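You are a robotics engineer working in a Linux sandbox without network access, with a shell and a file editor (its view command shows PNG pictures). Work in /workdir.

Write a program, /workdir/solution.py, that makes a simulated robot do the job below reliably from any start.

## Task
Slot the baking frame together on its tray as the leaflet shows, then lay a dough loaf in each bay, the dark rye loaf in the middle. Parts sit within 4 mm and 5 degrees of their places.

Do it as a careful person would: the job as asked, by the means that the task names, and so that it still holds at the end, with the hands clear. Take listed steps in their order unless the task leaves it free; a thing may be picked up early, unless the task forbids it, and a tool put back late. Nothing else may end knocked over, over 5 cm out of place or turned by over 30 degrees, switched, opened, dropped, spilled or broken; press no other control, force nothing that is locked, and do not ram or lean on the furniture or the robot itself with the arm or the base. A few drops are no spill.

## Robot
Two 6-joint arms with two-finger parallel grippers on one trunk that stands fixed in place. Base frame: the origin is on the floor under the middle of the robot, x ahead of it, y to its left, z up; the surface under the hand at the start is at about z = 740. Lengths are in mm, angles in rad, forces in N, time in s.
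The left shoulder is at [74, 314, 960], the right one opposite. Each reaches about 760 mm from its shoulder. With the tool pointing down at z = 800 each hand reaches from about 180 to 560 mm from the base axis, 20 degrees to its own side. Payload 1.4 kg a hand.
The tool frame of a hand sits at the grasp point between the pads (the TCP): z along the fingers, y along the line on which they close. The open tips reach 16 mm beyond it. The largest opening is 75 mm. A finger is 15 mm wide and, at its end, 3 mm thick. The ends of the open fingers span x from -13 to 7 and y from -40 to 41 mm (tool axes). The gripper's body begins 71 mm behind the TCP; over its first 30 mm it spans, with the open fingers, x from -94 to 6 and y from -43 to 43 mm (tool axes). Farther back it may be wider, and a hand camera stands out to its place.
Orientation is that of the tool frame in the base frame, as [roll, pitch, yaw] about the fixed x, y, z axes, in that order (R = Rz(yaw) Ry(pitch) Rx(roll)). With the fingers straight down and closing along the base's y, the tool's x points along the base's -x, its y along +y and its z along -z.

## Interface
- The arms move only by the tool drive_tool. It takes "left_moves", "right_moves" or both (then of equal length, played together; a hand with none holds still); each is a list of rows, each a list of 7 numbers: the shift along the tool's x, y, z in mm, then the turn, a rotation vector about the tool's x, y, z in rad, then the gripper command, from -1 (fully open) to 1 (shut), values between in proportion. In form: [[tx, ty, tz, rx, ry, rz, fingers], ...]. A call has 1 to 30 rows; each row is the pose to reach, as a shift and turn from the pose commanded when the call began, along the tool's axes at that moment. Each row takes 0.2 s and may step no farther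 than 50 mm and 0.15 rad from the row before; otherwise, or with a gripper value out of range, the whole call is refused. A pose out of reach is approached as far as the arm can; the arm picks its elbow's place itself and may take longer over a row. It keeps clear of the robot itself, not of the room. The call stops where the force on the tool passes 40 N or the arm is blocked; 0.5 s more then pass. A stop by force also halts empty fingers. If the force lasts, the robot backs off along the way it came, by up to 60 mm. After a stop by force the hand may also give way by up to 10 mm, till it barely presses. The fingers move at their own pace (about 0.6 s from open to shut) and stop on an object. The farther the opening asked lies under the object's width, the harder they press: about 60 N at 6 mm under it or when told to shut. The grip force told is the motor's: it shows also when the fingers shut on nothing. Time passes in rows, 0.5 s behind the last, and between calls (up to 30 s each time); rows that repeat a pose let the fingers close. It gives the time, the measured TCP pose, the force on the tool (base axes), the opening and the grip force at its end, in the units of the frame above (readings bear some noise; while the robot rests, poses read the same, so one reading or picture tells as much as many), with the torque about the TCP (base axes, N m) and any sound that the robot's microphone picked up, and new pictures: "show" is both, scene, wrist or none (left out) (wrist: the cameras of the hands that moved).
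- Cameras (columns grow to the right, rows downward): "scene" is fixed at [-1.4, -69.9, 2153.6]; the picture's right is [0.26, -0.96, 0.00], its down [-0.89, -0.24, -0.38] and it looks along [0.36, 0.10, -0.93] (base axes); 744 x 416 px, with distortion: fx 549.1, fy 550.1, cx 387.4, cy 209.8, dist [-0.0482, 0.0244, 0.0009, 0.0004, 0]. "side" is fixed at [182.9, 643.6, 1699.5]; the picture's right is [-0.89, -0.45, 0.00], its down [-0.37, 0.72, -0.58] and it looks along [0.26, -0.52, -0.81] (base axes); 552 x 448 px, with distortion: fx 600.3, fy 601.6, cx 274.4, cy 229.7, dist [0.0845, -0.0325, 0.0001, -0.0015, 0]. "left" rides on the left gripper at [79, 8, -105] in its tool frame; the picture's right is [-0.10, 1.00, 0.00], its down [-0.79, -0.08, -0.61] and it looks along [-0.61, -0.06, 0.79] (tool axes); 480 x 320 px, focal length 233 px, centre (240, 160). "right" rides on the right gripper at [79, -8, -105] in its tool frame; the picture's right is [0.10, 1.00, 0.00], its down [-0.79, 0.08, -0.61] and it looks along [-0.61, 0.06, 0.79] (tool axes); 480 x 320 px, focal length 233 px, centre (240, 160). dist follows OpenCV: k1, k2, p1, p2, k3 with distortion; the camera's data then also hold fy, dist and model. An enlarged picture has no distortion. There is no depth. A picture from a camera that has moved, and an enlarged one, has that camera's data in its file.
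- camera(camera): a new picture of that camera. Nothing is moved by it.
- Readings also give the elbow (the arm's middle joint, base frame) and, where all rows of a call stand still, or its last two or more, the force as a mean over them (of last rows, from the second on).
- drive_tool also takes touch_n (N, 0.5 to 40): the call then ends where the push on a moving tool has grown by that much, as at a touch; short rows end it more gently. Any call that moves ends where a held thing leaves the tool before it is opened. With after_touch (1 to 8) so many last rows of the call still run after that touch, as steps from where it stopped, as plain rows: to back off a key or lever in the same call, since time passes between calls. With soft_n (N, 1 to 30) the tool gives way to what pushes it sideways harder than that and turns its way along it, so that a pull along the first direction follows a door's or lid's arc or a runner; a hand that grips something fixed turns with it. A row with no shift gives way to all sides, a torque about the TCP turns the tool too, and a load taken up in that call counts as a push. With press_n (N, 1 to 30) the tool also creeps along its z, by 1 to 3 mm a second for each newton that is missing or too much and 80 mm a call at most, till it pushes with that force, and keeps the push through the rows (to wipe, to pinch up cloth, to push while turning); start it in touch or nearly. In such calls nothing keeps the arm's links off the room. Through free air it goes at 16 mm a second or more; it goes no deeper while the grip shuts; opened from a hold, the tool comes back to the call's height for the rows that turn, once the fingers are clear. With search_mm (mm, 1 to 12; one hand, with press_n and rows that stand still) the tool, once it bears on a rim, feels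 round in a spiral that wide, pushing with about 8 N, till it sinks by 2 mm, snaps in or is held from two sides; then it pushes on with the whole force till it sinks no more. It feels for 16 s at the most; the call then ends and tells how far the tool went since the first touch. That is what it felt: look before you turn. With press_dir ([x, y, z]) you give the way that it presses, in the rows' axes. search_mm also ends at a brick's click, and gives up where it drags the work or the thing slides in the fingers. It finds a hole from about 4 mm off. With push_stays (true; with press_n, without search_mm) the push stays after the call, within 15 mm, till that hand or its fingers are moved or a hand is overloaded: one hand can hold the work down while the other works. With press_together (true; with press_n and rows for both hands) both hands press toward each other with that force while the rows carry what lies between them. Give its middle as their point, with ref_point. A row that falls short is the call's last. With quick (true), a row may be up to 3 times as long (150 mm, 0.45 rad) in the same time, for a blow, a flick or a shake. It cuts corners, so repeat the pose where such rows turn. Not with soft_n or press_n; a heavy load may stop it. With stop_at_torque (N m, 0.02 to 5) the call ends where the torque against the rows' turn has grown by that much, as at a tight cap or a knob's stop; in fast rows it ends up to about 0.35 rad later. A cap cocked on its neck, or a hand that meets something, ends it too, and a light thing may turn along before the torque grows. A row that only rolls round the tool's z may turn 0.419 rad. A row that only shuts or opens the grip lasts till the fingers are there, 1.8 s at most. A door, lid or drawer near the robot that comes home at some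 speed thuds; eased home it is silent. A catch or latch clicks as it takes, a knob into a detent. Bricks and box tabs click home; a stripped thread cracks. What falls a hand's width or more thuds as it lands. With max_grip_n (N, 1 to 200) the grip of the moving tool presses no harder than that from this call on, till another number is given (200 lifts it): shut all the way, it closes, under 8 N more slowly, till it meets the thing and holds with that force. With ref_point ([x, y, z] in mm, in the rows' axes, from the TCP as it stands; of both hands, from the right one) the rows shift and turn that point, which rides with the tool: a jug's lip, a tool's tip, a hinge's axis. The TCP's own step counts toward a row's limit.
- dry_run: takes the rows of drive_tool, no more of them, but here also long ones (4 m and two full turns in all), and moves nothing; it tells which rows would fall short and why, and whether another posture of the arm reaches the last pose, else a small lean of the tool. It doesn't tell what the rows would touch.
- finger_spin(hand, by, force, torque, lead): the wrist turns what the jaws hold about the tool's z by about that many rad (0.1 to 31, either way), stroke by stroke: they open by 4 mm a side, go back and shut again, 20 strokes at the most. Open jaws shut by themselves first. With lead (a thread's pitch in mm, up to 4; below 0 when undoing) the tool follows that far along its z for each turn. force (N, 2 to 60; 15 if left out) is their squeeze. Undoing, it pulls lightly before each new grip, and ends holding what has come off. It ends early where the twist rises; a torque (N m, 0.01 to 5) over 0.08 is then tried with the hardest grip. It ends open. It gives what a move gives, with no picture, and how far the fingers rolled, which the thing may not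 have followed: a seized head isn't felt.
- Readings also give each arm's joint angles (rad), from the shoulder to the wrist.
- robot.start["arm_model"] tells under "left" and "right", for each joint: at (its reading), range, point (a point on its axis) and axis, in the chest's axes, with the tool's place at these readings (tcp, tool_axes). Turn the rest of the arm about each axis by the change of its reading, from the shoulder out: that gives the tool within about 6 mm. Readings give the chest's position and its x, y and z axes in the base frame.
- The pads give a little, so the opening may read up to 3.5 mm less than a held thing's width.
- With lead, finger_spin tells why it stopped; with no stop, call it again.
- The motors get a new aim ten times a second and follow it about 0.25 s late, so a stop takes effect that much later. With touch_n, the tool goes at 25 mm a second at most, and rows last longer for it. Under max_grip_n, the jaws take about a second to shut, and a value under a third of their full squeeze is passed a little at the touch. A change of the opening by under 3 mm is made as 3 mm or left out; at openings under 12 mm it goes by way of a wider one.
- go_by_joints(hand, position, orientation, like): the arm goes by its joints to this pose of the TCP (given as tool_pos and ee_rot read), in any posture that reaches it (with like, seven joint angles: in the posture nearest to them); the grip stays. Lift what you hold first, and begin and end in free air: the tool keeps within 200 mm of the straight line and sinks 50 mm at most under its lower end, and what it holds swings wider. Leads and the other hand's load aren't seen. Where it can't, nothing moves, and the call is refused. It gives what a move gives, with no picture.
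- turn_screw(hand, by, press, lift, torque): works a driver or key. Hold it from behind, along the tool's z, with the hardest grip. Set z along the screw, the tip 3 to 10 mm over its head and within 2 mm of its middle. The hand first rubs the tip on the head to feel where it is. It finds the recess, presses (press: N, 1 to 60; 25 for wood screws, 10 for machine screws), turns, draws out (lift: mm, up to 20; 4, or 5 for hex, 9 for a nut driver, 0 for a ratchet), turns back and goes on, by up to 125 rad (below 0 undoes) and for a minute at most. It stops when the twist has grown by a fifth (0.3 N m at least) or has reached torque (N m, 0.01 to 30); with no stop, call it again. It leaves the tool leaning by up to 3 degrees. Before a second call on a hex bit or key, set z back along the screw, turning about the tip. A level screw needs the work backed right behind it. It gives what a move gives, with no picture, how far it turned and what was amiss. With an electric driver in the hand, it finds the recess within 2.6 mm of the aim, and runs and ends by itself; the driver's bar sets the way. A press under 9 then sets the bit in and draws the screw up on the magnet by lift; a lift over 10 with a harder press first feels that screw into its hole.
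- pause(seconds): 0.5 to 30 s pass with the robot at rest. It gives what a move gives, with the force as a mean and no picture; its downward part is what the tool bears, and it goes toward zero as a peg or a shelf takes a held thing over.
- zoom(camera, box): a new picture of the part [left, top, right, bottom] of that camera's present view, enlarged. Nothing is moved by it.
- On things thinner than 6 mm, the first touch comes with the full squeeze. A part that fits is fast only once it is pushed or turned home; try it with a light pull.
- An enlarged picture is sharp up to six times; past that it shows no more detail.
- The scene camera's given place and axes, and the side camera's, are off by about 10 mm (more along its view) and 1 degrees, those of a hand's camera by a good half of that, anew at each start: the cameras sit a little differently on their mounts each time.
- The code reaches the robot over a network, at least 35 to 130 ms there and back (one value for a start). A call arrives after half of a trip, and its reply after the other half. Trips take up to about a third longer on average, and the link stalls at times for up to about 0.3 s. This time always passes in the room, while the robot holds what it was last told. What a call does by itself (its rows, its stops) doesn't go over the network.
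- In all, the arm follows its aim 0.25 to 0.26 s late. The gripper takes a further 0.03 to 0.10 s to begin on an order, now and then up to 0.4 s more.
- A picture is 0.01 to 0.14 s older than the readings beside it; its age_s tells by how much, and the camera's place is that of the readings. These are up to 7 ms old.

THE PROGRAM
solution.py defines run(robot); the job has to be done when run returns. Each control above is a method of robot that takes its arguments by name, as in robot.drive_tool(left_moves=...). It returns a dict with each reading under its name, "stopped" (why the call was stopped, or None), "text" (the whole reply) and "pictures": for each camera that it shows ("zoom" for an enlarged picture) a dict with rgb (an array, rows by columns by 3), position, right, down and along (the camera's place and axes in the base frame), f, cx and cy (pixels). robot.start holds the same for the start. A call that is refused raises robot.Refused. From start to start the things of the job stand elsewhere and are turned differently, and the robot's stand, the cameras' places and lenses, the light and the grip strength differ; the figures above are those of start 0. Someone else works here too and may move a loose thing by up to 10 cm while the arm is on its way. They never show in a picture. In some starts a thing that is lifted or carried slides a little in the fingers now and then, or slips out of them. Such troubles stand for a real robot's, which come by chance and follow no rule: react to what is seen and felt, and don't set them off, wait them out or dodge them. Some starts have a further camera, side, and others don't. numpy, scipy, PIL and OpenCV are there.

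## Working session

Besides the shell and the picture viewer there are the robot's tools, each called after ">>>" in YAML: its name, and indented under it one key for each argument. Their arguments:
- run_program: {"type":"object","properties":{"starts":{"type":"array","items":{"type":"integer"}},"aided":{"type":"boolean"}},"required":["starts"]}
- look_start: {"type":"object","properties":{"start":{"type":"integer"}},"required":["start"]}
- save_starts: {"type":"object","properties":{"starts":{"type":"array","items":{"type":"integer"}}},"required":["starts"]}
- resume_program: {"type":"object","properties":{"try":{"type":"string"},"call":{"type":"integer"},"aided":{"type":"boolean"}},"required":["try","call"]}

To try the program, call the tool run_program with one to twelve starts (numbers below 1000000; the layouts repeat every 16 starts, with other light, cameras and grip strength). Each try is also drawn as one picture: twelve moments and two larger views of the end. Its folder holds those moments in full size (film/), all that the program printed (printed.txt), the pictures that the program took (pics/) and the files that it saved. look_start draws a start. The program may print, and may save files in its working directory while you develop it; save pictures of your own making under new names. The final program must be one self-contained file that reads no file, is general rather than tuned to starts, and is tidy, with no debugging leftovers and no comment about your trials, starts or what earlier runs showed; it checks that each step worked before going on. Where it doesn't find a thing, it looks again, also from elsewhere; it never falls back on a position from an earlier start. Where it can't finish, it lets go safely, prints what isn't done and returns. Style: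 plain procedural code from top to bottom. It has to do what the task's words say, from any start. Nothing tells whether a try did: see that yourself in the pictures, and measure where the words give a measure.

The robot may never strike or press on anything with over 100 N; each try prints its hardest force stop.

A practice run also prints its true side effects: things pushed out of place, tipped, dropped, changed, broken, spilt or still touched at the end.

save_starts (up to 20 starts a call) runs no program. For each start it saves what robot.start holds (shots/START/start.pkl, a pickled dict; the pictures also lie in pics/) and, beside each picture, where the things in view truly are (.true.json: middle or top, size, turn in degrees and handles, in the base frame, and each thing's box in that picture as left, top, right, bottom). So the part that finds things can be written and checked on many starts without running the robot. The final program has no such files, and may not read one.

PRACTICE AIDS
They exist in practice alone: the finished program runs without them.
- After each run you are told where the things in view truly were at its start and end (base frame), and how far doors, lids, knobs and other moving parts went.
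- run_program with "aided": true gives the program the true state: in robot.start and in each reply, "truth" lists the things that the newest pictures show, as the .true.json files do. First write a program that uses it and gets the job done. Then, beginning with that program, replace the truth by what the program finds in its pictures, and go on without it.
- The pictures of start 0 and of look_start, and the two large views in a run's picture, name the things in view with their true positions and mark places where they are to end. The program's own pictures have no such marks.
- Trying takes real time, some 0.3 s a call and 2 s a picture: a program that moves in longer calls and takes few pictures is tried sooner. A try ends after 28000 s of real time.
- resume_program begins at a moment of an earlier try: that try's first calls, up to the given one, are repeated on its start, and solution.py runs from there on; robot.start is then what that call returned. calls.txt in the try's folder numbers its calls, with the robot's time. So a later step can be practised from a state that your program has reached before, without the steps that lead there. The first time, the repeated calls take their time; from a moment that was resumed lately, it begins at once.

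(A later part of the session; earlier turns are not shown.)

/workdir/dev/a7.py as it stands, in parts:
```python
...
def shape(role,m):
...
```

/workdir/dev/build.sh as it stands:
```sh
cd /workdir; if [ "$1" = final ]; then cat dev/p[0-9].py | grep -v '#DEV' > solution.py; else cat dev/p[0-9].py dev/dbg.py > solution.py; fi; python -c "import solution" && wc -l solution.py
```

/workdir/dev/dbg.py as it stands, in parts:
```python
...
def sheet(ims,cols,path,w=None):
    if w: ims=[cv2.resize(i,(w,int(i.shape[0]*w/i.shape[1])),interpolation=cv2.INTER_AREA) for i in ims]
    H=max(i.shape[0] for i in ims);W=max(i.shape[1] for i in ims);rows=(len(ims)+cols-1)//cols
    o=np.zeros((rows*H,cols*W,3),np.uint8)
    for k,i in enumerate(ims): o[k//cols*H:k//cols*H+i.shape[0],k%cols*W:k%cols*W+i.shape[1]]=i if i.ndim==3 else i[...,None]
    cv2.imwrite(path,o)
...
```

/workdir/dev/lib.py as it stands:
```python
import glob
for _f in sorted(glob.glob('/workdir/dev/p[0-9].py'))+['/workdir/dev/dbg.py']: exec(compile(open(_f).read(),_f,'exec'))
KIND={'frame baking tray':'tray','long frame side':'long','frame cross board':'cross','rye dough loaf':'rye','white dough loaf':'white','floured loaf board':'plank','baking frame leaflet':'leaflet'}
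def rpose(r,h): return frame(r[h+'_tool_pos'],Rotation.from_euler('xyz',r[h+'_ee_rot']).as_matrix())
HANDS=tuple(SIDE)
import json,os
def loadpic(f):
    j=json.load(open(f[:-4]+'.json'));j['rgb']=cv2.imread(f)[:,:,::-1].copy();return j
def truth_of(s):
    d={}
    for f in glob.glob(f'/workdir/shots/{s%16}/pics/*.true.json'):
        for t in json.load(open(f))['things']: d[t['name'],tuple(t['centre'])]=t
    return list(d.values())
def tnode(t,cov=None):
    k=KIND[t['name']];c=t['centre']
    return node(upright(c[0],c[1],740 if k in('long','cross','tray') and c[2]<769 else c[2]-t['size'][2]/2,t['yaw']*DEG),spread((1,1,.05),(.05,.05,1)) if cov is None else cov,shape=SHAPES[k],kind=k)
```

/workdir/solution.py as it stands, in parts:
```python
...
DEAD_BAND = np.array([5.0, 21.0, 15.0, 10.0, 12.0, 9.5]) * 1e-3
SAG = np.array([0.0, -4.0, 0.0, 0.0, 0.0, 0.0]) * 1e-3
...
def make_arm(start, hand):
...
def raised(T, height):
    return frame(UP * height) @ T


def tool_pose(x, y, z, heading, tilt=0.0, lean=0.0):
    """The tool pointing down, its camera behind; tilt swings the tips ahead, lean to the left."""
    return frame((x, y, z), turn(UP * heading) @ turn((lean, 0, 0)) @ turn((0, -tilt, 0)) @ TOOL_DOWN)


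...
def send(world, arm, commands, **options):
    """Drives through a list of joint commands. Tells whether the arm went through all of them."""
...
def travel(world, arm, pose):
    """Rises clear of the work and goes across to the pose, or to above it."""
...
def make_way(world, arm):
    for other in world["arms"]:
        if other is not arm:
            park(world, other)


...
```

```bash
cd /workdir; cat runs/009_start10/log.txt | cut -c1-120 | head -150
```

```text
c8   look 24/35 25/38 29/36 30/38 t:0.88 c:0.89 l:0.76 l:0.84 c:0.86 c:0.93 c:0.88 w:0.88 w:0.89 r:0.69
c11   look 368/453 l d[0.6 12.3 -1.4 | -0.97 -1.41 -1.55]
c13   look 274/337 l d[-2.6 -1.0 2.6 | -0.04 0.04 0.23]
c15   look 534/556 l d[0.1 -2.2 -1.6 | 0.13 -0.10 -0.11]
c17   look 366/401 l d[-0.9 0.0 -0.7 | -0.27 -0.01 0.12]
c21   look 343/359 r d[-11.3 4.6 0.8 | 2.49 -0.68 0.57]
c23   look 346/363 r d[-3.9 1.0 0.3 | -0.37 0.05 -0.31]
c25   look 311/361 r d[0.2 1.6 -0.2 | -0.05 0.18 -0.05]
c27   look 430/438 r d[0.4 -0.4 -1.8 | 0.32 -0.27 -0.22]
c27 == long -63.5 R1(u-0 t16)
c31   look 221/279 343/399 241/312 r d[0.7 0.0 1.9 | -0.24 0.01 -0.01] l:0.96
c33   look 254/282 r d[-0.0 -0.2 0.4 | -0.07 0.06 -0.08]
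c35   look 244/289 r d[1.2 -0.2 -0.5 | 0.13 0.08 0.01]
c41 grip miss 3.0
c46   look 229/261 273/321 224/247 r d[-0.4 0.3 -0.6 | 0.21 0.16 0.15] l:0.97
c46 in hand [-0.0 -0.5 6.1 | -0.04 -0.13 0.52]
c51   look 541/579 515/598 292/325 r d[0.7 1.1 0.5 | -0.11 -0.01 -0.01] l:0.93
c61   look 535/578 524/592 286/316 r d[-0.0 -0.3 -0.4 | 0.08 -0.15 0.11]
c61 h22 miss 1.0 [-0.7 -0.0 -0.6 | 0.06 -0.11 -0.15]
c68   look 536/576 531/608 254/288 r d[1.2 0.8 0.9 | -0.15 0.05 0.16]
c68 h5 miss 2.0 [-1.4 0.9 -2.2 | 0.27 0.13 -0.10]
c73   look 539/577 529/610 269/297 r d[0.3 -0.3 0.2 | 0.04 0.00 0.07]
c73 h5 miss 1.2 [-0.2 -0.9 -0.3 | -0.04 -0.05 -0.11]
c78   look 537/577 532/612 268/293 r d[-0.0 -0.2 -0.5 | 0.05 -0.03 0.03]
c78 h5 miss 0.7 [-0.6 0.1 0.5 | -0.00 -0.04 -0.06]
c82   look 539/582 526/613 256/291 r d[-0.2 -0.7 -0.9 | 0.13 -0.01 -0.04]
c82 seated [-0.9 -2.1 2.9 | -0.57 0.21 -0.33]
c87   look 544/575 530/617 336/353 r d[-0.2 0.3 0.2 | -0.08 -0.04 -0.05] l:0.95
c87 left at [-1.1 -2.1 2.3 | -0.17 0.36 -0.31]
c87 == long 63.5 R4(u20 t16 l-12)
c91   look 292/354 365/383 228/319 r d[-0.3 0.3 -1.0 | -0.23 -0.13 -0.24] l:0.93
c95   look 247/269 r d[-0.2 -0.2 -0.8 | -0.03 0.17 -0.11]
c98   look 207/241 r d[0.4 0.5 0.6 | 0.02 0.02 -0.02]
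c103 grip miss 0.5
c108   look 346/375 280/287 295/331 r d[-0.7 0.8 -0.7 | 0.08 0.15 0.10] l:0.97
c108 in hand [-2.1 -0.1 3.0 | 0.03 0.08 0.49]
c112   look 613/657 470/510 309/360 r d[-0.8 -1.5 -0.7 | 0.34 0.12 0.01] l:0.92
c122   look 611/650 499/548 258/279 r d[-0.6 -0.0 -0.5 | 0.13 -0.02 -0.11]
c122 h22 miss 1.8 [1.3 -0.6 0.3 | -0.27 -0.17 0.22]
c130   look 612/651 513/550 253/276 r d[-0.4 0.4 0.0 | -0.01 0.02 -0.05]
c130 h22 miss 1.1 [0.6 0.3 0.2 | -0.11 -0.02 0.19]
c137   look 608/646 531/578 234/254 r d[0.0 0.4 0.4 | -0.00 0.01 -0.06]
c137 h5 miss 1.4 [-0.1 0.6 -1.3 | 0.03 0.16 0.20]
c142   look 614/646 531/572 229/254 r d[-0.1 0.5 -0.0 | -0.01 0.00 -0.07]
c142 h5 miss 1.3 [-0.2 0.7 1.2 | -0.05 0.10 0.16]
c151   look 608/646 527/568 237/257 r d[-0.3 0.1 -0.1 | 0.02 -0.01 -0.00]
c151 h5 miss 2.3 [1.7 -0.4 2.5 | 0.08 -0.05 0.18]
c155   look 605/644 529/576 229/246 r d[-0.3 0.2 -0.3 | -0.00 -0.03 -0.06]
c155 seated [0.6 -0.2 2.3 | 0.17 0.28 0.07]
c160   look 617/657 501/540 428/445 r d[-0.2 -0.4 -0.3 | -0.06 0.01 0.10] l:0.95
c160 left at [0.4 -0.1 2.5 | -0.21 0.36 0.04]
c160 == cross -132.0 L4(u20 t42)
c166   look 475/584 612/658 360/367 l d[-0.4 1.9 -1.7 | 0.56 -0.50 -0.23] c:0.97
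c168   look 383/400 l d[0.1 -0.1 -0.2 | 0.05 0.10 -0.01]
c173   look 393/417 l d[0.2 0.3 0.2 | -0.06 0.01 -0.02]
c173 grip miss 0.3
c178   look 536/596 491/520 398/405 l d[-0.6 -2.0 -1.7 | 0.08 -0.09 0.16] c:0.92
c178 in hand [-0.9 -0.2 1.3 | 0.34 0.03 -0.42]
c182   look 627/665 319/348 305/424 l d[-1.1 0.5 1.5 | -0.04 0.57 -0.00] c:0.91
c192   look 631/666 287/316 322/431 l d[-0.7 -0.4 -0.1 | 0.05 -0.11 -0.04]
c192 h60 miss 2.4 [0.9 -1.6 1.7 | -0.33 -0.63 -0.14]
c197   look 628/664 295/317 334/443 l d[0.8 -0.3 -0.2 | 0.05 0.05 -0.01]
c197 h60 miss 1.4 [-0.8 -0.2 1.1 | -0.10 -0.37 -0.06]
c206   look 623/664 296/317 333/438 l d[0.2 -0.2 -0.3 | 0.04 0.05 -0.02]
c206 h60 miss 2.9 [0.0 -2.5 1.9 | -0.42 -0.27 -0.10]
c215   look 646/678 267/285 343/439 l d[-0.3 0.1 -0.1 | 0.04 -0.04 0.00]
c215 h34 miss 0.7 [0.0 -0.1 1.0 | -0.08 -0.22 -0.02]
c219   look 648/674 267/283 299/414 l d[0.3 1.0 0.3 | -0.08 -0.10 0.03]
c219 seated [-0.1 -0.8 3.9 | 0.12 0.06 0.21]
c224   look 656/688 309/324 318/429 l d[0.2 -0.3 0.2 | -0.03 0.04 -0.00] c:0.87
c224 left at [-0.2 -0.9 2.4 | -0.25 0.48 0.19]
c224 == cross -44.0 L0(u20 t8)
c228   look 228/243 451/459 357/366 l d[-0.9 0.9 -0.1 | 0.03 -0.07 0.17] c:0.94
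c230   look 389/394 l d[0.7 0.0 -0.2 | -0.02 0.05 0.01]
c232   look 374/389 l d[0.2 0.0 0.1 | -0.07 -0.04 -0.01]
c232 grip miss 0.9
c237   look 232/256 435/442 369/374 l d[-0.1 -0.6 -0.5 | 0.12 -0.04 0.09] c:0.96
c237 in hand [-0.9 -0.1 0.9 | -0.00 -0.01 -0.18]
c241   look 518/545 345/367 448/494 l d[-0.9 1.0 0.9 | -0.08 0.04 -0.20] c:0.84
c251   look 519/548 361/393 493/551 l d[-0.5 -0.3 -0.1 | 0.03 -0.05 -0.11]
c251 h60 miss 1.5 [-1.4 0.3 -0.7 | 0.23 0.06 -0.12]
c259   look 509/543 366/396 495/553 l d[1.1 -0.5 -0.2 | 0.00 0.06 0.06]
c259 h60 miss 1.0 [-0.9 -0.1 -0.2 | 0.10 -0.01 -0.05]
c269   look 502/528 378/416 560/601 l d[0.1 -0.5 0.1 | -0.03 0.03 -0.06]
c269 h34 miss 1.2 [-0.1 -0.8 -1.3 | 0.09 0.03 -0.01]
c273   look 482/516 364/396 489/532 l d[0.2 -0.2 -0.1 | -0.05 -0.00 0.01]
c273 seated [0.2 -0.4 2.3 | 0.06 0.00 0.08]
c278   look 503/540 378/406 522/579 l d[0.3 -0.2 0.2 | -0.01 0.02 0.03] c:0.86
c278 left at [1.1 -0.9 -1.0 | 0.11 -0.01 0.07]
c278 == cross 44.0 L0(u20 t-0)
c282   look 202/226 493/516 396/415 l d[-1.2 0.5 0.7 | 0.09 -0.21 0.18] c:0.98
c284   look 411/415 l d[0.3 0.6 0.1 | -0.12 -0.05 -0.04]
c287   look 393/399 l d[-0.1 -0.3 -0.2 | -0.04 -0.05 -0.01]
c287 grip miss 0.9
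c292   look 202/230 402/409 364/378 l d[-0.1 0.2 -0.1 | 0.03 -0.03 -0.02] c:0.96
c292 in hand [1.1 -0.0 0.4 | 0.10 -0.31 -0.19]
c296   look 443/461 302/322 509/531 l d[-0.9 0.4 0.3 | -0.04 -0.00 -0.16] c:0.91
c301   look 451/470 287/315 530/550 l d[1.0 -0.2 0.7 | -0.03 0.13 0.03]
c301 h60 miss 1.7 [1.4 0.1 -1.5 | -0.29 0.06 -0.00]
c308   look 449/464 285/317 529/547 l d[0.1 -0.6 -0.1 | 0.06 -0.02 0.14]
c308 h60 miss 1.2 [-0.3 1.0 0.1 | 0.11 0.04 -0.10]
c312   look 447/466 291/317 533/550 l d[0.7 -0.1 0.4 | -0.04 0.07 0.09]
c312 h60 miss 0.9 [0.7 0.1 -0.7 | 0.01 -0.15 -0.10]
c317   look 458/475 285/302 567/579 l d[-0.1 -0.2 -0.0 | 0.04 -0.02 -0.10]
c317 h34 miss 0.7 [-0.2 0.5 -0.1 | 0.03 0.14 -0.10]
c321   look 457/476 254/288 540/570 l d[0.0 0.1 -0.1 | -0.01 0.03 -0.02]
c321 seated [-0.4 0.6 1.8 | 0.12 0.06 0.05]
c326   look 449/464 274/308 530/550 l d[0.0 -0.2 -0.3 | 0.03 -0.03 0.11] c:0.91
c326 left at [-0.2 0.6 1.2 | 0.32 -0.39 0.07]
c326 == cross 132.0 L0(u20 t-0)
c330   look 20/25 253/253 99/100 l d[0.3 1.0 0.0 | -0.05 0.00 -0.01] c:0.98
c333   look 110/110 l d[0.4 0.0 0.2 | -0.01 0.02 -0.00]
c335   look 114/114 l d[-0.0 -0.1 -0.2 | -0.06 -0.02 0.01]
c335 grip miss 1.4
c340   look 36/45 217/217 67/68 l d[-0.4 -0.1 -0.3 | -0.00 0.03 -0.02] c:0.98
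c340 in hand [1.0 -0.1 0.4 | -0.24 0.22 -0.08]
c344   look 513/536 380/400 458/479 l d[-1.5 0.5 0.4 | -0.10 -0.15 -0.20] c:0.91
c354   look 516/539 357/386 440/452 l d[0.7 0.0 0.4 | -0.11 0.06 0.05]
c354 h60 miss 2.1 [-1.7 0.9 -0.1 | 0.14 0.25 -0.19]
c363   look 515/539 357/387 448/464 l d[-0.1 0.2 0.0 | -0.10 0.03 0.02]
c363 h60 miss 0.6 [-0.2 -0.2 0.4 | 0.03 0.00 -0.19]
c371   look 513/536 311/336 413/417 l d[0.4 -0.1 0.1 | -0.02 0.06 -0.02]
c371 h34 miss 1.0 [-0.8 -0.0 -0.6 | 0.10 -0.02 -0.27]
c375   look 497/521 292/327 407/416 l d[0.3 -0.6 -0.5 | 0.02 -0.00 0.05]
c375 seated [-0.2 -0.8 1.3 | -0.05 -0.04 -0.02]
c380   look 511/531 307/346 416/436 l d[-0.2 -0.4 -0.3 | 0.06 -0.02 0.00] c:0.92
c380 left at [-0.5 -0.6 0.7 | 0.21 0.22 -0.04]
c380 == white 88.0 R0(u6 t8)
c385   look 166/300 185/270 238/338 r d[-0.5 -0.9 1.3 | 0.17 0.12 -0.09] w:0.90
c387   look 321/376 r d[0.4 0.4 0.1 | -0.21 -0.04 -0.02]
c391   look 274/333 r d[0.4 -0.1 0.4 | -0.05 -0.03 -0.00]
c392 grip miss 0.8
c397   look 122/283 51/152 279/389 r d[-0.3 -0.2 -0.3 | 0.15 0.09 -0.04] w:0.44
c397 in hand [-0.4 -3.2 -2.5 | 0.41 -2.66 -0.55]
c402   look 414/437 463/513 338/396 r d[-1.9 0.7 0.3 | -0.20 -0.09 0.19] w:0.49
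c409   look 399/463 466/526 338/398 r d[1.1 0.1 0.3 | 0.12 -0.06 -0.05]
c409 h48 miss 1.4 [-1.3 -0.1 0.2 | -0.06 -0.11 -0.06]
c418   look 393/460 461/523 315/370 r d[-0.8 -0.9 -0.6 | 0.13 -0.07 0.09]
c418 h48 miss 2.3 [1.5 -1.2 0.8 | -0.27 -0.02 -0.42]
c427   look 397/459 472/525 313/371 r d[0.2 0.6 -0.1 | -0.03 -0.01 -0.03]
c427 h48 miss 2.8 [1.9 1.7 1.9 | 0.18 -0.09 -0.03]
c437   look 388/457 456/518 293/378 r d[0.4 1.9 -0.6 | -0.16 0.12 0.03]
c437 h12 miss 6.7 [2.4 5.9 3.9 | 0.75 -0.45 -0.12]
c446   look 385/451 457/509 291/365 r d[1.2 1.0 -0.1 | -0.11 0.06 -0.03]
c446 h12 miss 7.0 [2.2 6.4 3.0 | 0.77 -0.58 -0.09]
c455   look 243/464 240/509 127/363 r d[0.5 0.2 -0.1 | -0.02 0.03 0.02]
c455 h12 miss 2.8 [-1.3 2.3 0.8 | 0.27 0.01 0.16]
c460   look 242/442 263/534 205/414 r d[0.1 -0.3 0.3 | 0.06 0.02 -0.05] w:0.76
c460 left at [-3.0 6.5 -3.5 | 2.45 8.23 8.30]
c460 == rye 0.0 R0(u4 t-0)
```

View /workdir/runs/009_start10/film.png

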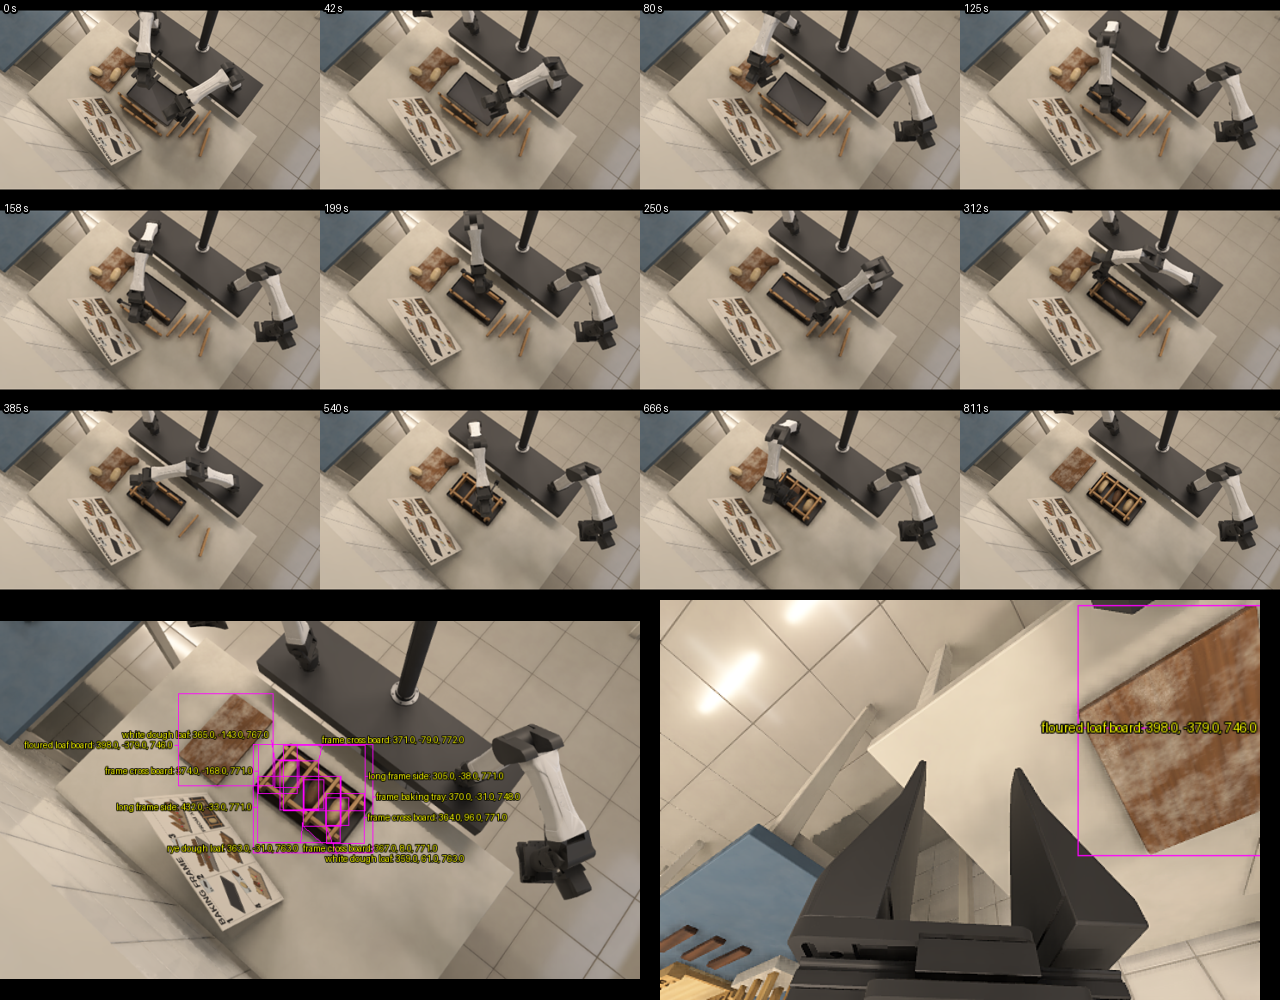

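```bash
cd /workdir && sed -n '150,300p' runs/009_start10/log.txt | grep -v look | cut -c1-160; cat > dev/mv.py <<'E'
import pickle,sys,numpy as np
np.set_printoptions(suppress=True,linewidth=200,precision=1)
M,L=pickle.load(open(sys.argv[1]+'/log.pkl','rb'));last={}
for m in M:
    if int(sys.argv[2])<=m['c']<=int(sys.argv[3]): print(m['c'],'dq',np.round(1e3*(m['q']-last[m['h']])).astype(int),'lag',np.round(1e3*(m['cmd']-m['q'])).astype(int),m['T'][:3,3],'w',m['w'],np.round(m['f']).astype(int))
    last[m['h']]=m['q']
E
python dev/mv.py runs/009_start10 28 44;python dev/mv.py runs/009_start10 392 394; python dev/mv.py runs/009_start10 424 458; cat > dev/sh.py <<'E'
exec(open('/workdir/dev/lib.py').read())
sheet([cv2.imread('%s/l%03d.jpg'%(sys.argv[1],int(c))) for c in sys.argv[2:]],1,'/workdir/v/a.png',1400)
E
python dev/sh.py runs/009_start10 397 427 446
```

```text
c460 == rye 0.0 R0(u4 t-0)
c477 grip miss 1.1
c482 in hand [-0.1 0.5 -3.6 | 3.17 -0.92 3.22]
c498 h48 miss 2.8 [-1.2 -1.3 -2.5 | 0.96 1.11 -0.03]
c507 h48 miss 2.1 [0.3 1.8 -0.6 | 0.71 0.17 -0.24]
c511 h48 miss 0.6 [0.1 0.1 0.6 | 0.25 0.34 -0.14]
c521 h12 miss 14.3 [-2.9 -10.6 16.4 | -3.10 0.46 0.14]
c530 h12 miss 14.7 [-3.0 -10.9 16.8 | -3.58 0.38 0.04]
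c539 h12 miss 14.9 [-3.0 -11.2 17.0 | -3.82 0.20 0.02]
c544 left at [8.6 -10.2 20.8 | -24.82 5.59 9.47]
c544 == white -88.0 R0(u4 t-0)
c564 grip miss 0.9
c569 in hand [-2.0 5.1 2.3 | 13.80 -2.84 4.52]
c583 h48 miss 1.9 [0.2 1.0 -2.3 | 0.76 -0.36 -0.29]
c590 h48 miss 0.5 [0.0 0.4 -0.4 | 0.16 0.10 -0.09]
c599 h12 miss 20.1 [-3.7 -13.8 24.9 | -5.82 0.76 0.23]
c603 h12 miss 16.3 [0.4 -12.3 17.7 | -8.12 0.02 0.30]
c604 STOPPED stopped in row 3 (right hand): the force on the tool passed its limit at 42 N (the readings are from after the stop); the commanded pose is now the
c607 h12 miss 21.2 [-3.4 -14.3 26.0 | -10.30 -0.45 -0.13]
c612 left at [-4.4 -15.3 29.7 | -10.80 -0.04 0.01]
28 dq [ -268  1033 -1221   501   240  1082] lag [ -8  27 -18   6  14  13] [506.8 -57.7 845. ] w 26.2 [-13  -3  -1]
32 dq [ -3  29  44 -67   7  16] lag [-7 31  0 -6 11 13] [508.  -57.6 819.2] w 26.2 [0 2 2]
34 dq [   5   52   73 -124   -8  -16] lag [  1  21   5  -5  -8 -11] [507.3 -57.3 776.8] w 26.2 [-2 -2  2]
36 dq [ -1  -2 -14   8   1   0] lag [ -1 -21  -6   5   0   0] [509.9 -57.4 780.6] w 26.2 [-2 -1 -3]
37 dq [-1  0  1  0  0  0] lag [ -1 -22  13   0   1   0] [510.1 -57.9 780.6] w 26.2 [ 7  4 -2]
38 dq [ 2 -1 15 -1  0  0] lag [  2 -23   3   1   1   0] [506.6 -58.4 777.9] w 26.2 [ 8  4 -1]
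39 dq [ -1   0 -12   0   0   0] lag [ -1 -25  -4   0   2   0] [509.2 -57.4 780. ] w 26.2 [ 6  3 -2]
40 dq [-2  0 -1  2  0  0] lag [  0 -26  11  -2   1   0] [509.6 -58.3 780.4] w 26.2 [ 8  4 -1]
41 dq [ 3  1 16 -2  0  0] lag [ 2 -2 -2  1  2  0] [505.5 -58.9 776.7] w 26.2 [3 0 0]
42 dq [ 0  0  0 -2  1  0] lag [ 2 -1 -2  3  1  1] [505.9 -58.9 776.7] w 11.7 [1 0 0]
43 dq [  -3  -62 -161  246    2    2] lag [  0 -38 -23  12   0  -1] [501.1 -60.6 843.3] w 11.7 [ 0  0 -5]
392 dq [ 1 -8  0 -1  0  0] lag [ -3 -23   9 -17   2   1] [ 426.8 -320.2  778.3] w 74.5 [ 5 -1 -2]
393 dq [-1 -2  0 -5  2  0] lag [ -2 -22   9 -11   0   1] [ 428.4 -320.3  778.8] w 44.4 [3 0 1]
394 dq [   3 -130  -86  224    1   -5] lag [  1 -30 -22  15   1  -6] [ 425.9 -319.7  841.6] w 44.4 [-1 -1 -6]
424 dq [ -1   0 -12   1  -1   0] lag [  1  -9 -17  -3  11  -3] [371.   64.1 824.3] w 44.4 [-3 -3 -3]
428 dq [   3   48   60 -131    4  -13] lag [ 3 27  4  3 -6  1] [371.8  68.3 792.9] w 44.4 [-3 -2  4]
429 dq [-3  6 -7  7  1  2] lag [ -2  29  -1  20 -10  14] [372.   67.8 791.4] w 44.4 [-6 -4  3]
430 dq [-1  1  0 -1  2  4] lag [  2  32   9  28 -16  15] [372.1  67.5 790.9] w 44.2 [0 0 4]
431 dq [4 1 0 0 0 5] lag [  1  33  12  34 -21  14] [371.3  67.8 790.2] w 44.2 [-2 -2  4]
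432 dq [-2  1 -1  2 -1 -2] lag [ -1  34  16  38 -24   6] [371.4  67.2 789.7] w 44.2 [-1 -1  4]
433 dq [ 2 -1  0  1 -1  0] lag [ -2  36  19  38 -27   4] [371.2  67.1 789.7] w 44.2 [1 2 4]
434 dq [-1  0  0  0  0 -2] lag [ -2  37  21  38 -30   6] [371.5  66.6 789.5] w 44.2 [-2  0  5]
438 dq [-2 -1  0 -1  0  2] lag [ -4   2  32  31 -28  19] [372.2  67.6 791. ] w 44.2 [5 6 3]
439 dq [ 0  2  2 -4  0  2] lag [ -5  35  36  35 -29  20] [372.1  67.5 789.9] w 44.2 [-1  2  7]
440 dq [ 0 -4  5 -6  0  0] lag [ -6   5  39  39 -30  23] [372.3  67.6 790.2] w 44.2 [6 8 4]
441 dq [1 3 0 0 0 0] lag [ -7  35  42  40 -30  26] [372.   67.6 789.7] w 43.9 [2 3 6]
442 dq [ 0  0  1 -2  1  2] lag [ -9  36  43  41 -32  27] [371.9  67.6 789.4] w 43.9 [1 3 8]
443 dq [ 0  0  0  0  0 -2] lag [-10  37  45  41 -33  11] [371.9  67.6 789.4] w 43.9 [3 4 7]
447 dq [ -2  -7  29 -19  16  10] lag [-12   8  22  55 -25  23] [365.8  65.9 786.2] w 43.9 [6 8 4]
448 dq [  0  10 -17  18  -2  -1] lag [-15  32 -15  37 -45  10] [366.   66.  785.8] w 44.2 [-7 -1  3]
449 dq [-1 -4 -7 10 -9  0] lag [-16 -34 -11  29 -41   9] [367.9  65.2 787.9] w 44.2 [-3  2 -5]
450 dq [ 0  0  5 -5  0  0] lag [-17  -1  33  15 -40   9] [367.7  64.9 787. ] w 43.9 [5 9 2]
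451 dq [ 0  0 -1  3 -4 -4] lag [-18   0  12  30 -37  13] [368.4  64.8 787.3] w 44.2 [0 2 2]
452 dq [ 0 -4  7 -7 -1 -2] lag [-17   4  28  38 -36  11] [368.1  64.2 787.4] w 43.9 [5 8 4]
456 dq [ 0 -2  0 -5  5 -5] lag [-17   6  28  43 -41  16] [368.6  65.7 788.6] w 49.7 [2 6 0]
457 dq [ -8 -83 -79 177  -4  18] lag [ -7 -35  -1   3  -8   7] [369.3  61.3 839.6] w 49.9 [-1  1 -4]
```

View /workdir/v/a.png

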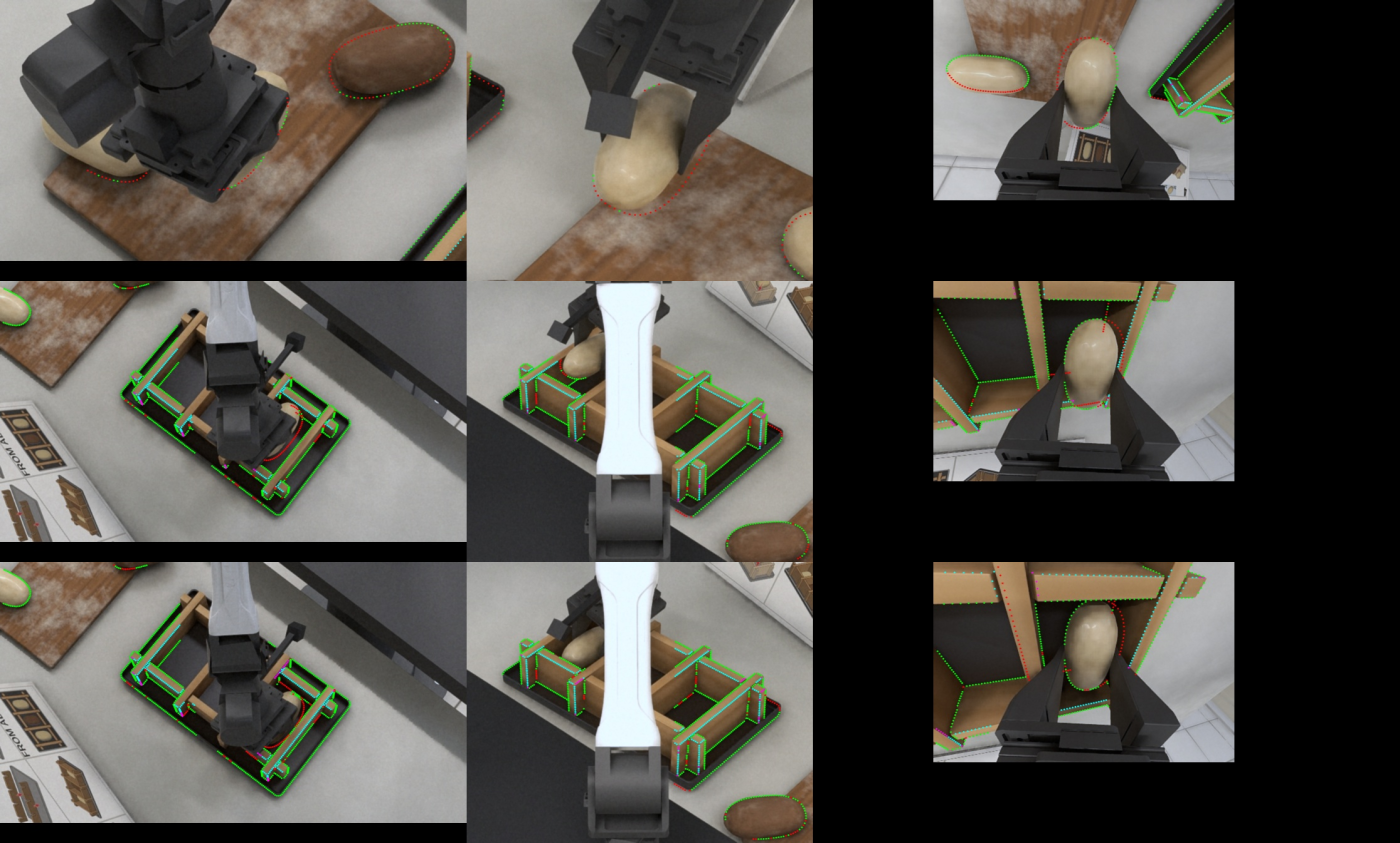

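```bash
cd /workdir && python - <<'E'
import pickle,numpy as np
M,L=pickle.load(open('runs/009_start10/log.pkl','rb'))
w=None
for m in M:
    if m['c']>380 and m['h']=='right' and (w is None or abs(m['w']-w)>.5): print((m['c'],m['w']),end=' ');w=m['w']
print()
for l in L:
    if l['c'] in(46,51,82,178,219,397,402,427,482,498,569,583,590):
        k,T,_=[t for t in l['things'] if t[2]][0];c=T[:3,3]+T[:3,2]*(19 if k in('white','rye') else 27.5)
        t=min(l['truth'],key=lambda t:np.linalg.norm(c-t['centre']));print(l['c'],k,c.round(1),{a:t[a] for a in t if a not in('name','box')},l['tool'][:3,3].round(1))
E
grep -n -i -m3 "max_grip_n\": 4.5\|max_grip_n=4.5\|4.5" runs/009_start10/calls.txt | cut -c1-300; sed -n '390,396p' runs/009_start10/calls.txt | cut -c1-200; python - <<'E'
exec(open('/workdir/dev/lib.py').read())
ims=[cv2.imread(glob.glob('/workdir/runs/009_start10/pics/%03d_*.png'%c)[0]) for c in (391,397,396,482,481,569,568,590)]
sheet(ims,4,'/workdir/v/a.png',400)
E
```

```text
(382, 74.5) (393, 44.4) (456, 49.7) (461, 75.0) (478, 45.3) (513, 44.4) (515, 39.8) (516, 38.4) (540, 43.2) (541, 44.2) (545, 75.0) (565, 45.3) (591, 41.2) (600, 35.4) (604, 36.3) (608, 41.9) 
46 long [501.1 -60.6 837.6] {'centre': [493.0, -73.0, 835.0], 'size': [312.0, 12.0, 55.0], 'yaw': -89.0, 'tilt': 1, 'foot_top_z': [806.0, 864.0]} [500.8 -60.3 844. ]
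51 long [438.2 -16.1 837.3] {'centre': [431.0, -28.0, 835.0], 'size': [312.0, 12.0, 55.0], 'yaw': -88.0, 'tilt': 1, 'foot_top_z': [807.0, 863.0]} [438.  -17.9 843.5]
82 long [441.9 -16.3 774.4] {'centre': [434.0, -28.0, 772.0], 'size': [312.0, 12.0, 55.0], 'yaw': -88.0, 'tilt': 1, 'foot_top_z': [744.0, 800.0]} [441.2 -17.6 780. ]
178 cross [426.  189.8 839.8] {'centre': [421.0, 178.0, 838.0], 'size': [175.0, 12.0, 55.0], 'yaw': -2.0, 'tilt': 1, 'foot_top_z': [809.0, 867.0]} [407.  190.3 851.2]
219 cross [ 382.5 -151.2  775.4] {'centre': [373.0, -162.0, 773.0], 'size': [175.0, 12.0, 55.0], 'yaw': 2.0, 'tilt': 1, 'foot_top_z': [744.0, 802.0]} [ 362.5 -152.   787.8]
397 white [ 431.5 -321.4  830.6] {'centre': [417.0, -331.0, 834.0], 'size': [98.0, 52.0, 38.0], 'yaw': 13.0, 'tilt': 1, 'foot_top_z': [814.0, 853.0]} [ 426.1 -319.8  842. ]
402 white [375.2  73.3 829.2] {'centre': [367.0, 59.0, 835.0], 'size': [98.0, 52.0, 38.0], 'yaw': 3.0, 'tilt': 6, 'foot_top_z': [810.0, 859.0]} [371.2  70.  842.6]
427 white [374.5  71.1 812.9] {'centre': [367.0, 55.0, 817.0], 'size': [98.0, 52.0, 38.0], 'yaw': 4.0, 'tilt': 14, 'foot_top_z': [788.0, 845.0]} [370.8  64.7 824.6]
482 rye [ 295.1 -295.3  830.7] {'centre': [282.0, -308.0, 834.0], 'size': [98.0, 52.0, 38.0], 'yaw': 141.0, 'tilt': 1, 'foot_top_z': [814.0, 853.0]} [ 291.9 -292.8  843.4]
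498 rye [377.3 -17.9 808.5] {'centre': [368.0, -42.0, 815.0], 'size': [98.0, 52.0, 38.0], 'yaw': -174.0, 'tilt': 33, 'foot_top_z': [778.0, 852.0]} [374.8 -29.6 824.5]
569 white [ 495.1 -431.2  833.8] {'centre': [478.0, -444.0, 837.0], 'size': [98.0, 52.0, 38.0], 'yaw': 101.0, 'tilt': 1, 'foot_top_z': [818.0, 857.0]} [ 493.4 -424.8  841.2]
583 white [ 380.6 -108.3  808.7] {'centre': [370.0, -132.0, 814.0], 'size': [98.0, 52.0, 38.0], 'yaw': 179.0, 'tilt': 32, 'foot_top_z': [782.0, 846.0]} [ 372.6 -118.8  818.7]
590 white [ 380.6 -107.9  810.6] {'centre': [370.0, -131.0, 816.0], 'size': [98.0, 52.0, 38.0], 'yaw': 179.0, 'tilt': 32, 'foot_top_z': [784.0, 848.0]} [ 372.6 -118.5  820.3]
14:14 52.9 s drive_tool
130:130 204.5 s camera
148:148 224.5 s drive_tool
390 524.2 s drive_tool
391 524.3 s camera
392 525.9 s drive_tool
393 529.5 s drive_tool
394 532.8 s drive_tool
395 532.9 s zoom
396 532.9 s zoomTraceback (most recent call last):
  File "<stdin>", line 2, in <module>
IndexError: list index out of range
```

View /workdir/v/a.png

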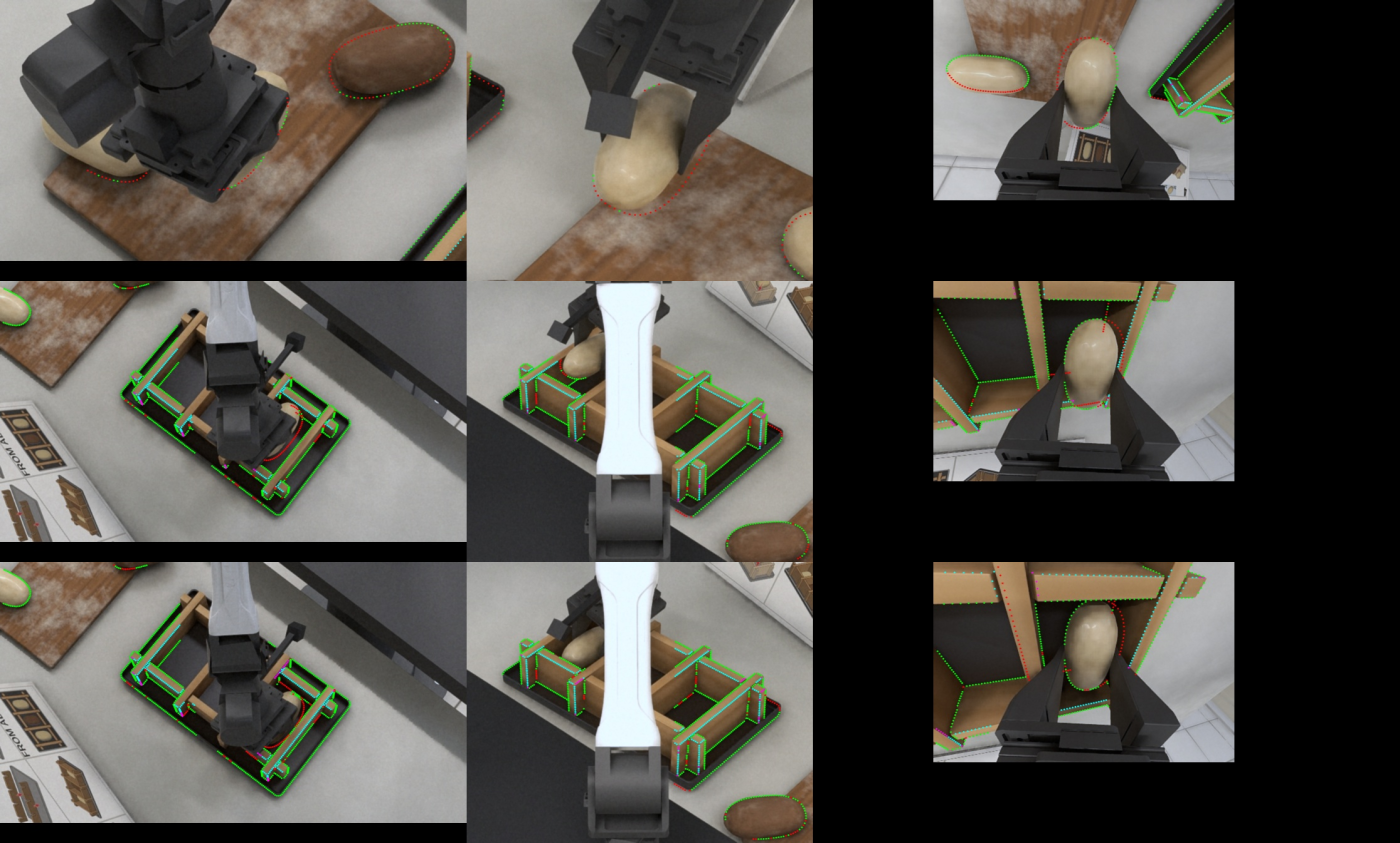

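```bash
cd /workdir && ls runs/009_start10/pics | tail -3; ls runs/009_start10/pics | wc -l; python - <<'E'
exec(open('/workdir/dev/lib.py').read())
ims=[]
for c in (397,482,569):
    im=cv2.imread('/workdir/runs/009_start10/l%03d.jpg'%c);ims+=[cv2.resize(im[20:240,-360:-110],None,fx=1.8,fy=1.8)]
sheet(ims,3,'/workdir/v/a.png')
E
```

```text
658_zoom.png
659_right.json
659_right.png
564
```

View /workdir/v/a.png

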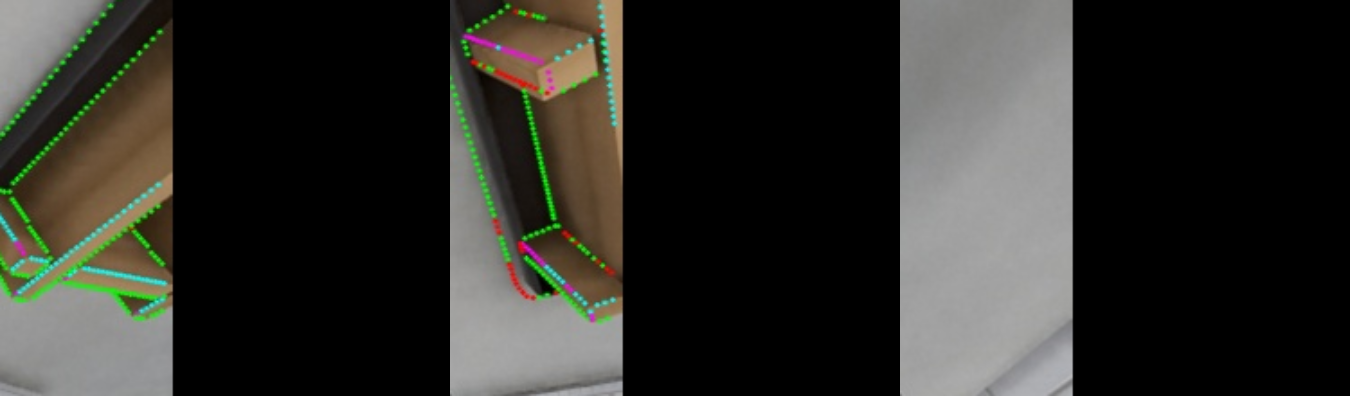

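```bash
cd /workdir && python - <<'E'
exec(open('/workdir/dev/lib.py').read())
ims=[]
for c in (391,397,482,569):
    im=cv2.imread('/workdir/runs/009_start10/l%03d.jpg'%c);x=im.shape[1]*2//3;ims+=[cv2.resize(im[40:230,x+160:x+340],None,fx=2,fy=2)]
sheet(ims,4,'/workdir/v/a.png')
E
```

```text
(no output)
```

View /workdir/v/a.png

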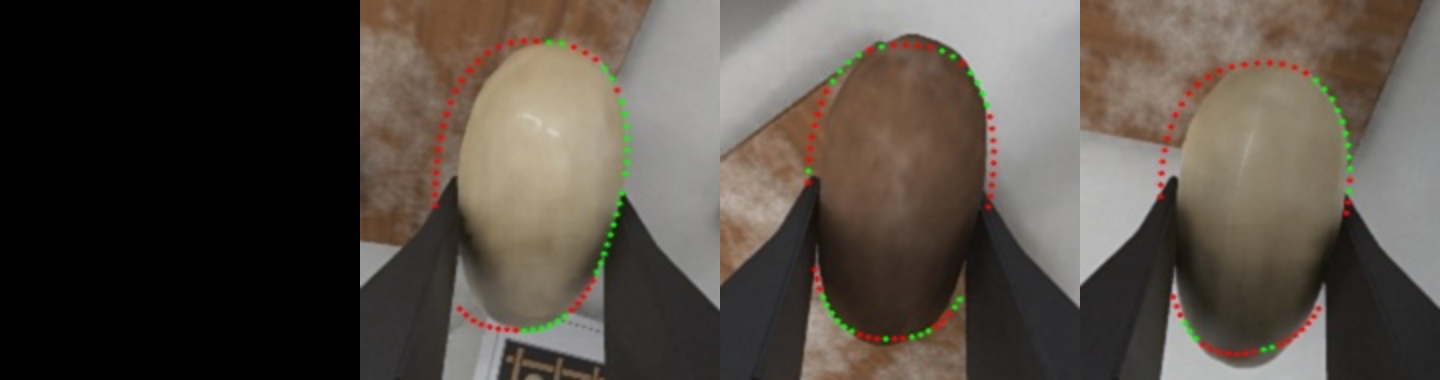

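```bash
cd /workdir
cat > dev/t3.py <<'E'
def run(robot):
    world=dict(robot=robot);arm=make_arm(robot.start,'right');world['arms']=[make_arm(robot.start,'left'),arm];make_way(world,arm);R=[];rng=np.random.default_rng(1)
    for pi,pose in enumerate((tool_pose(500,-60,880,1.4,.3),tool_pose(330,-150,880,0,0))):
        for mode in('step','pulse','double'):
            travel(world,arm,raised(pose,20));travel(world,arm,pose)
            for k in(.8,1.0,1.2,1.4,1.6,1.8,2.0,2.3,2.6):
                for s in(1,1,-1,-1):
                    q=arm['angles'];c=q+SAG;d=s*k*DEAD_BAND*np.array([1,1.2,1,1,1,1])
                    send(world,arm,{'step':[c+d]*3,'pulse':[c,c+1.3*d,c,c],'double':[c,c+1.3*d,c-.5*d/k,c]}[mode])
                    R.append((pi,mode,k,s,arm['angles']-q,d))
    pickle.dump(R,open('r.pkl','wb'))
E
cat dev/p[1-6].py dev/dbg.py dev/t3.py > solution.py
```

```text
(no output)
```

>>> run_program:
  starts: [10]
  aided: true

```text
start 10: the program ran to its end; ended at 347 s after 231 calls; force stops 0; side effects: none; picture: runs/010_start10/film.png
truly, at the start (base frame, mm): frame baking tray middle [369.0, -30.0, 748.0], turned -88.0 degrees; long frame side middle [499.0, -71.0, 767.0], turned -90.0 degrees; long frame side middle [539.0, -8.0, 767.0], turned -86.0 degrees; frame cross board middle [426.0, 176.0, 767.0], turned -1.0 degrees; frame cross board middle [383.0, 236.0, 767.0], turned -2.0 degrees; frame cross board middle [316.0, 285.0, 767.0], turned 2.0 degrees; frame cross board middle [398.0, 368.0, 767.0], turned 19.0 degrees; rye dough loaf middle [286.0, -309.0, 771.0], turned 141.0 degrees; white dough loaf middle [419.0, -330.0, 771.0], turned 13.0 degrees; white dough loaf middle [482.0, -445.0, 771.0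], turned 102.0 degrees; floured loaf board middle [398.0, -379.0, 746.0], turned -88.0 degrees; baking frame leaflet middle [713.0, -117.0, 873.0], turned -103.0 degrees
truly, at the end (base frame, mm): frame baking tray middle [369.0, -30.0, 748.0], turned -88.0 degrees; long frame side middle [499.0, -71.0, 767.0], turned -90.0 degrees; long frame side middle [539.0, -8.0, 767.0], turned -86.0 degrees; frame cross board middle [426.0, 176.0, 767.0], turned -1.0 degrees; frame cross board middle [383.0, 236.0, 767.0], turned -2.0 degrees; frame cross board middle [316.0, 285.0, 767.0], turned 2.0 degrees; frame cross board middle [398.0, 368.0, 767.0], turned 19.0 degrees; rye dough loaf middle [286.0, -309.0, 771.0], turned 141.0 degrees; white dough loaf middle [419.0, -330.0, 771.0], turned 13.0 degrees; white dough loaf middle [482.0, -445.0, 771.0], turned 102.0 degrees; floured loaf board middle [398.0, -379.0, 746.0], turned -88.0 degrees; baking frame leaflet middle [713.0, -117.0, 873.0], turned -103.0 degrees
```

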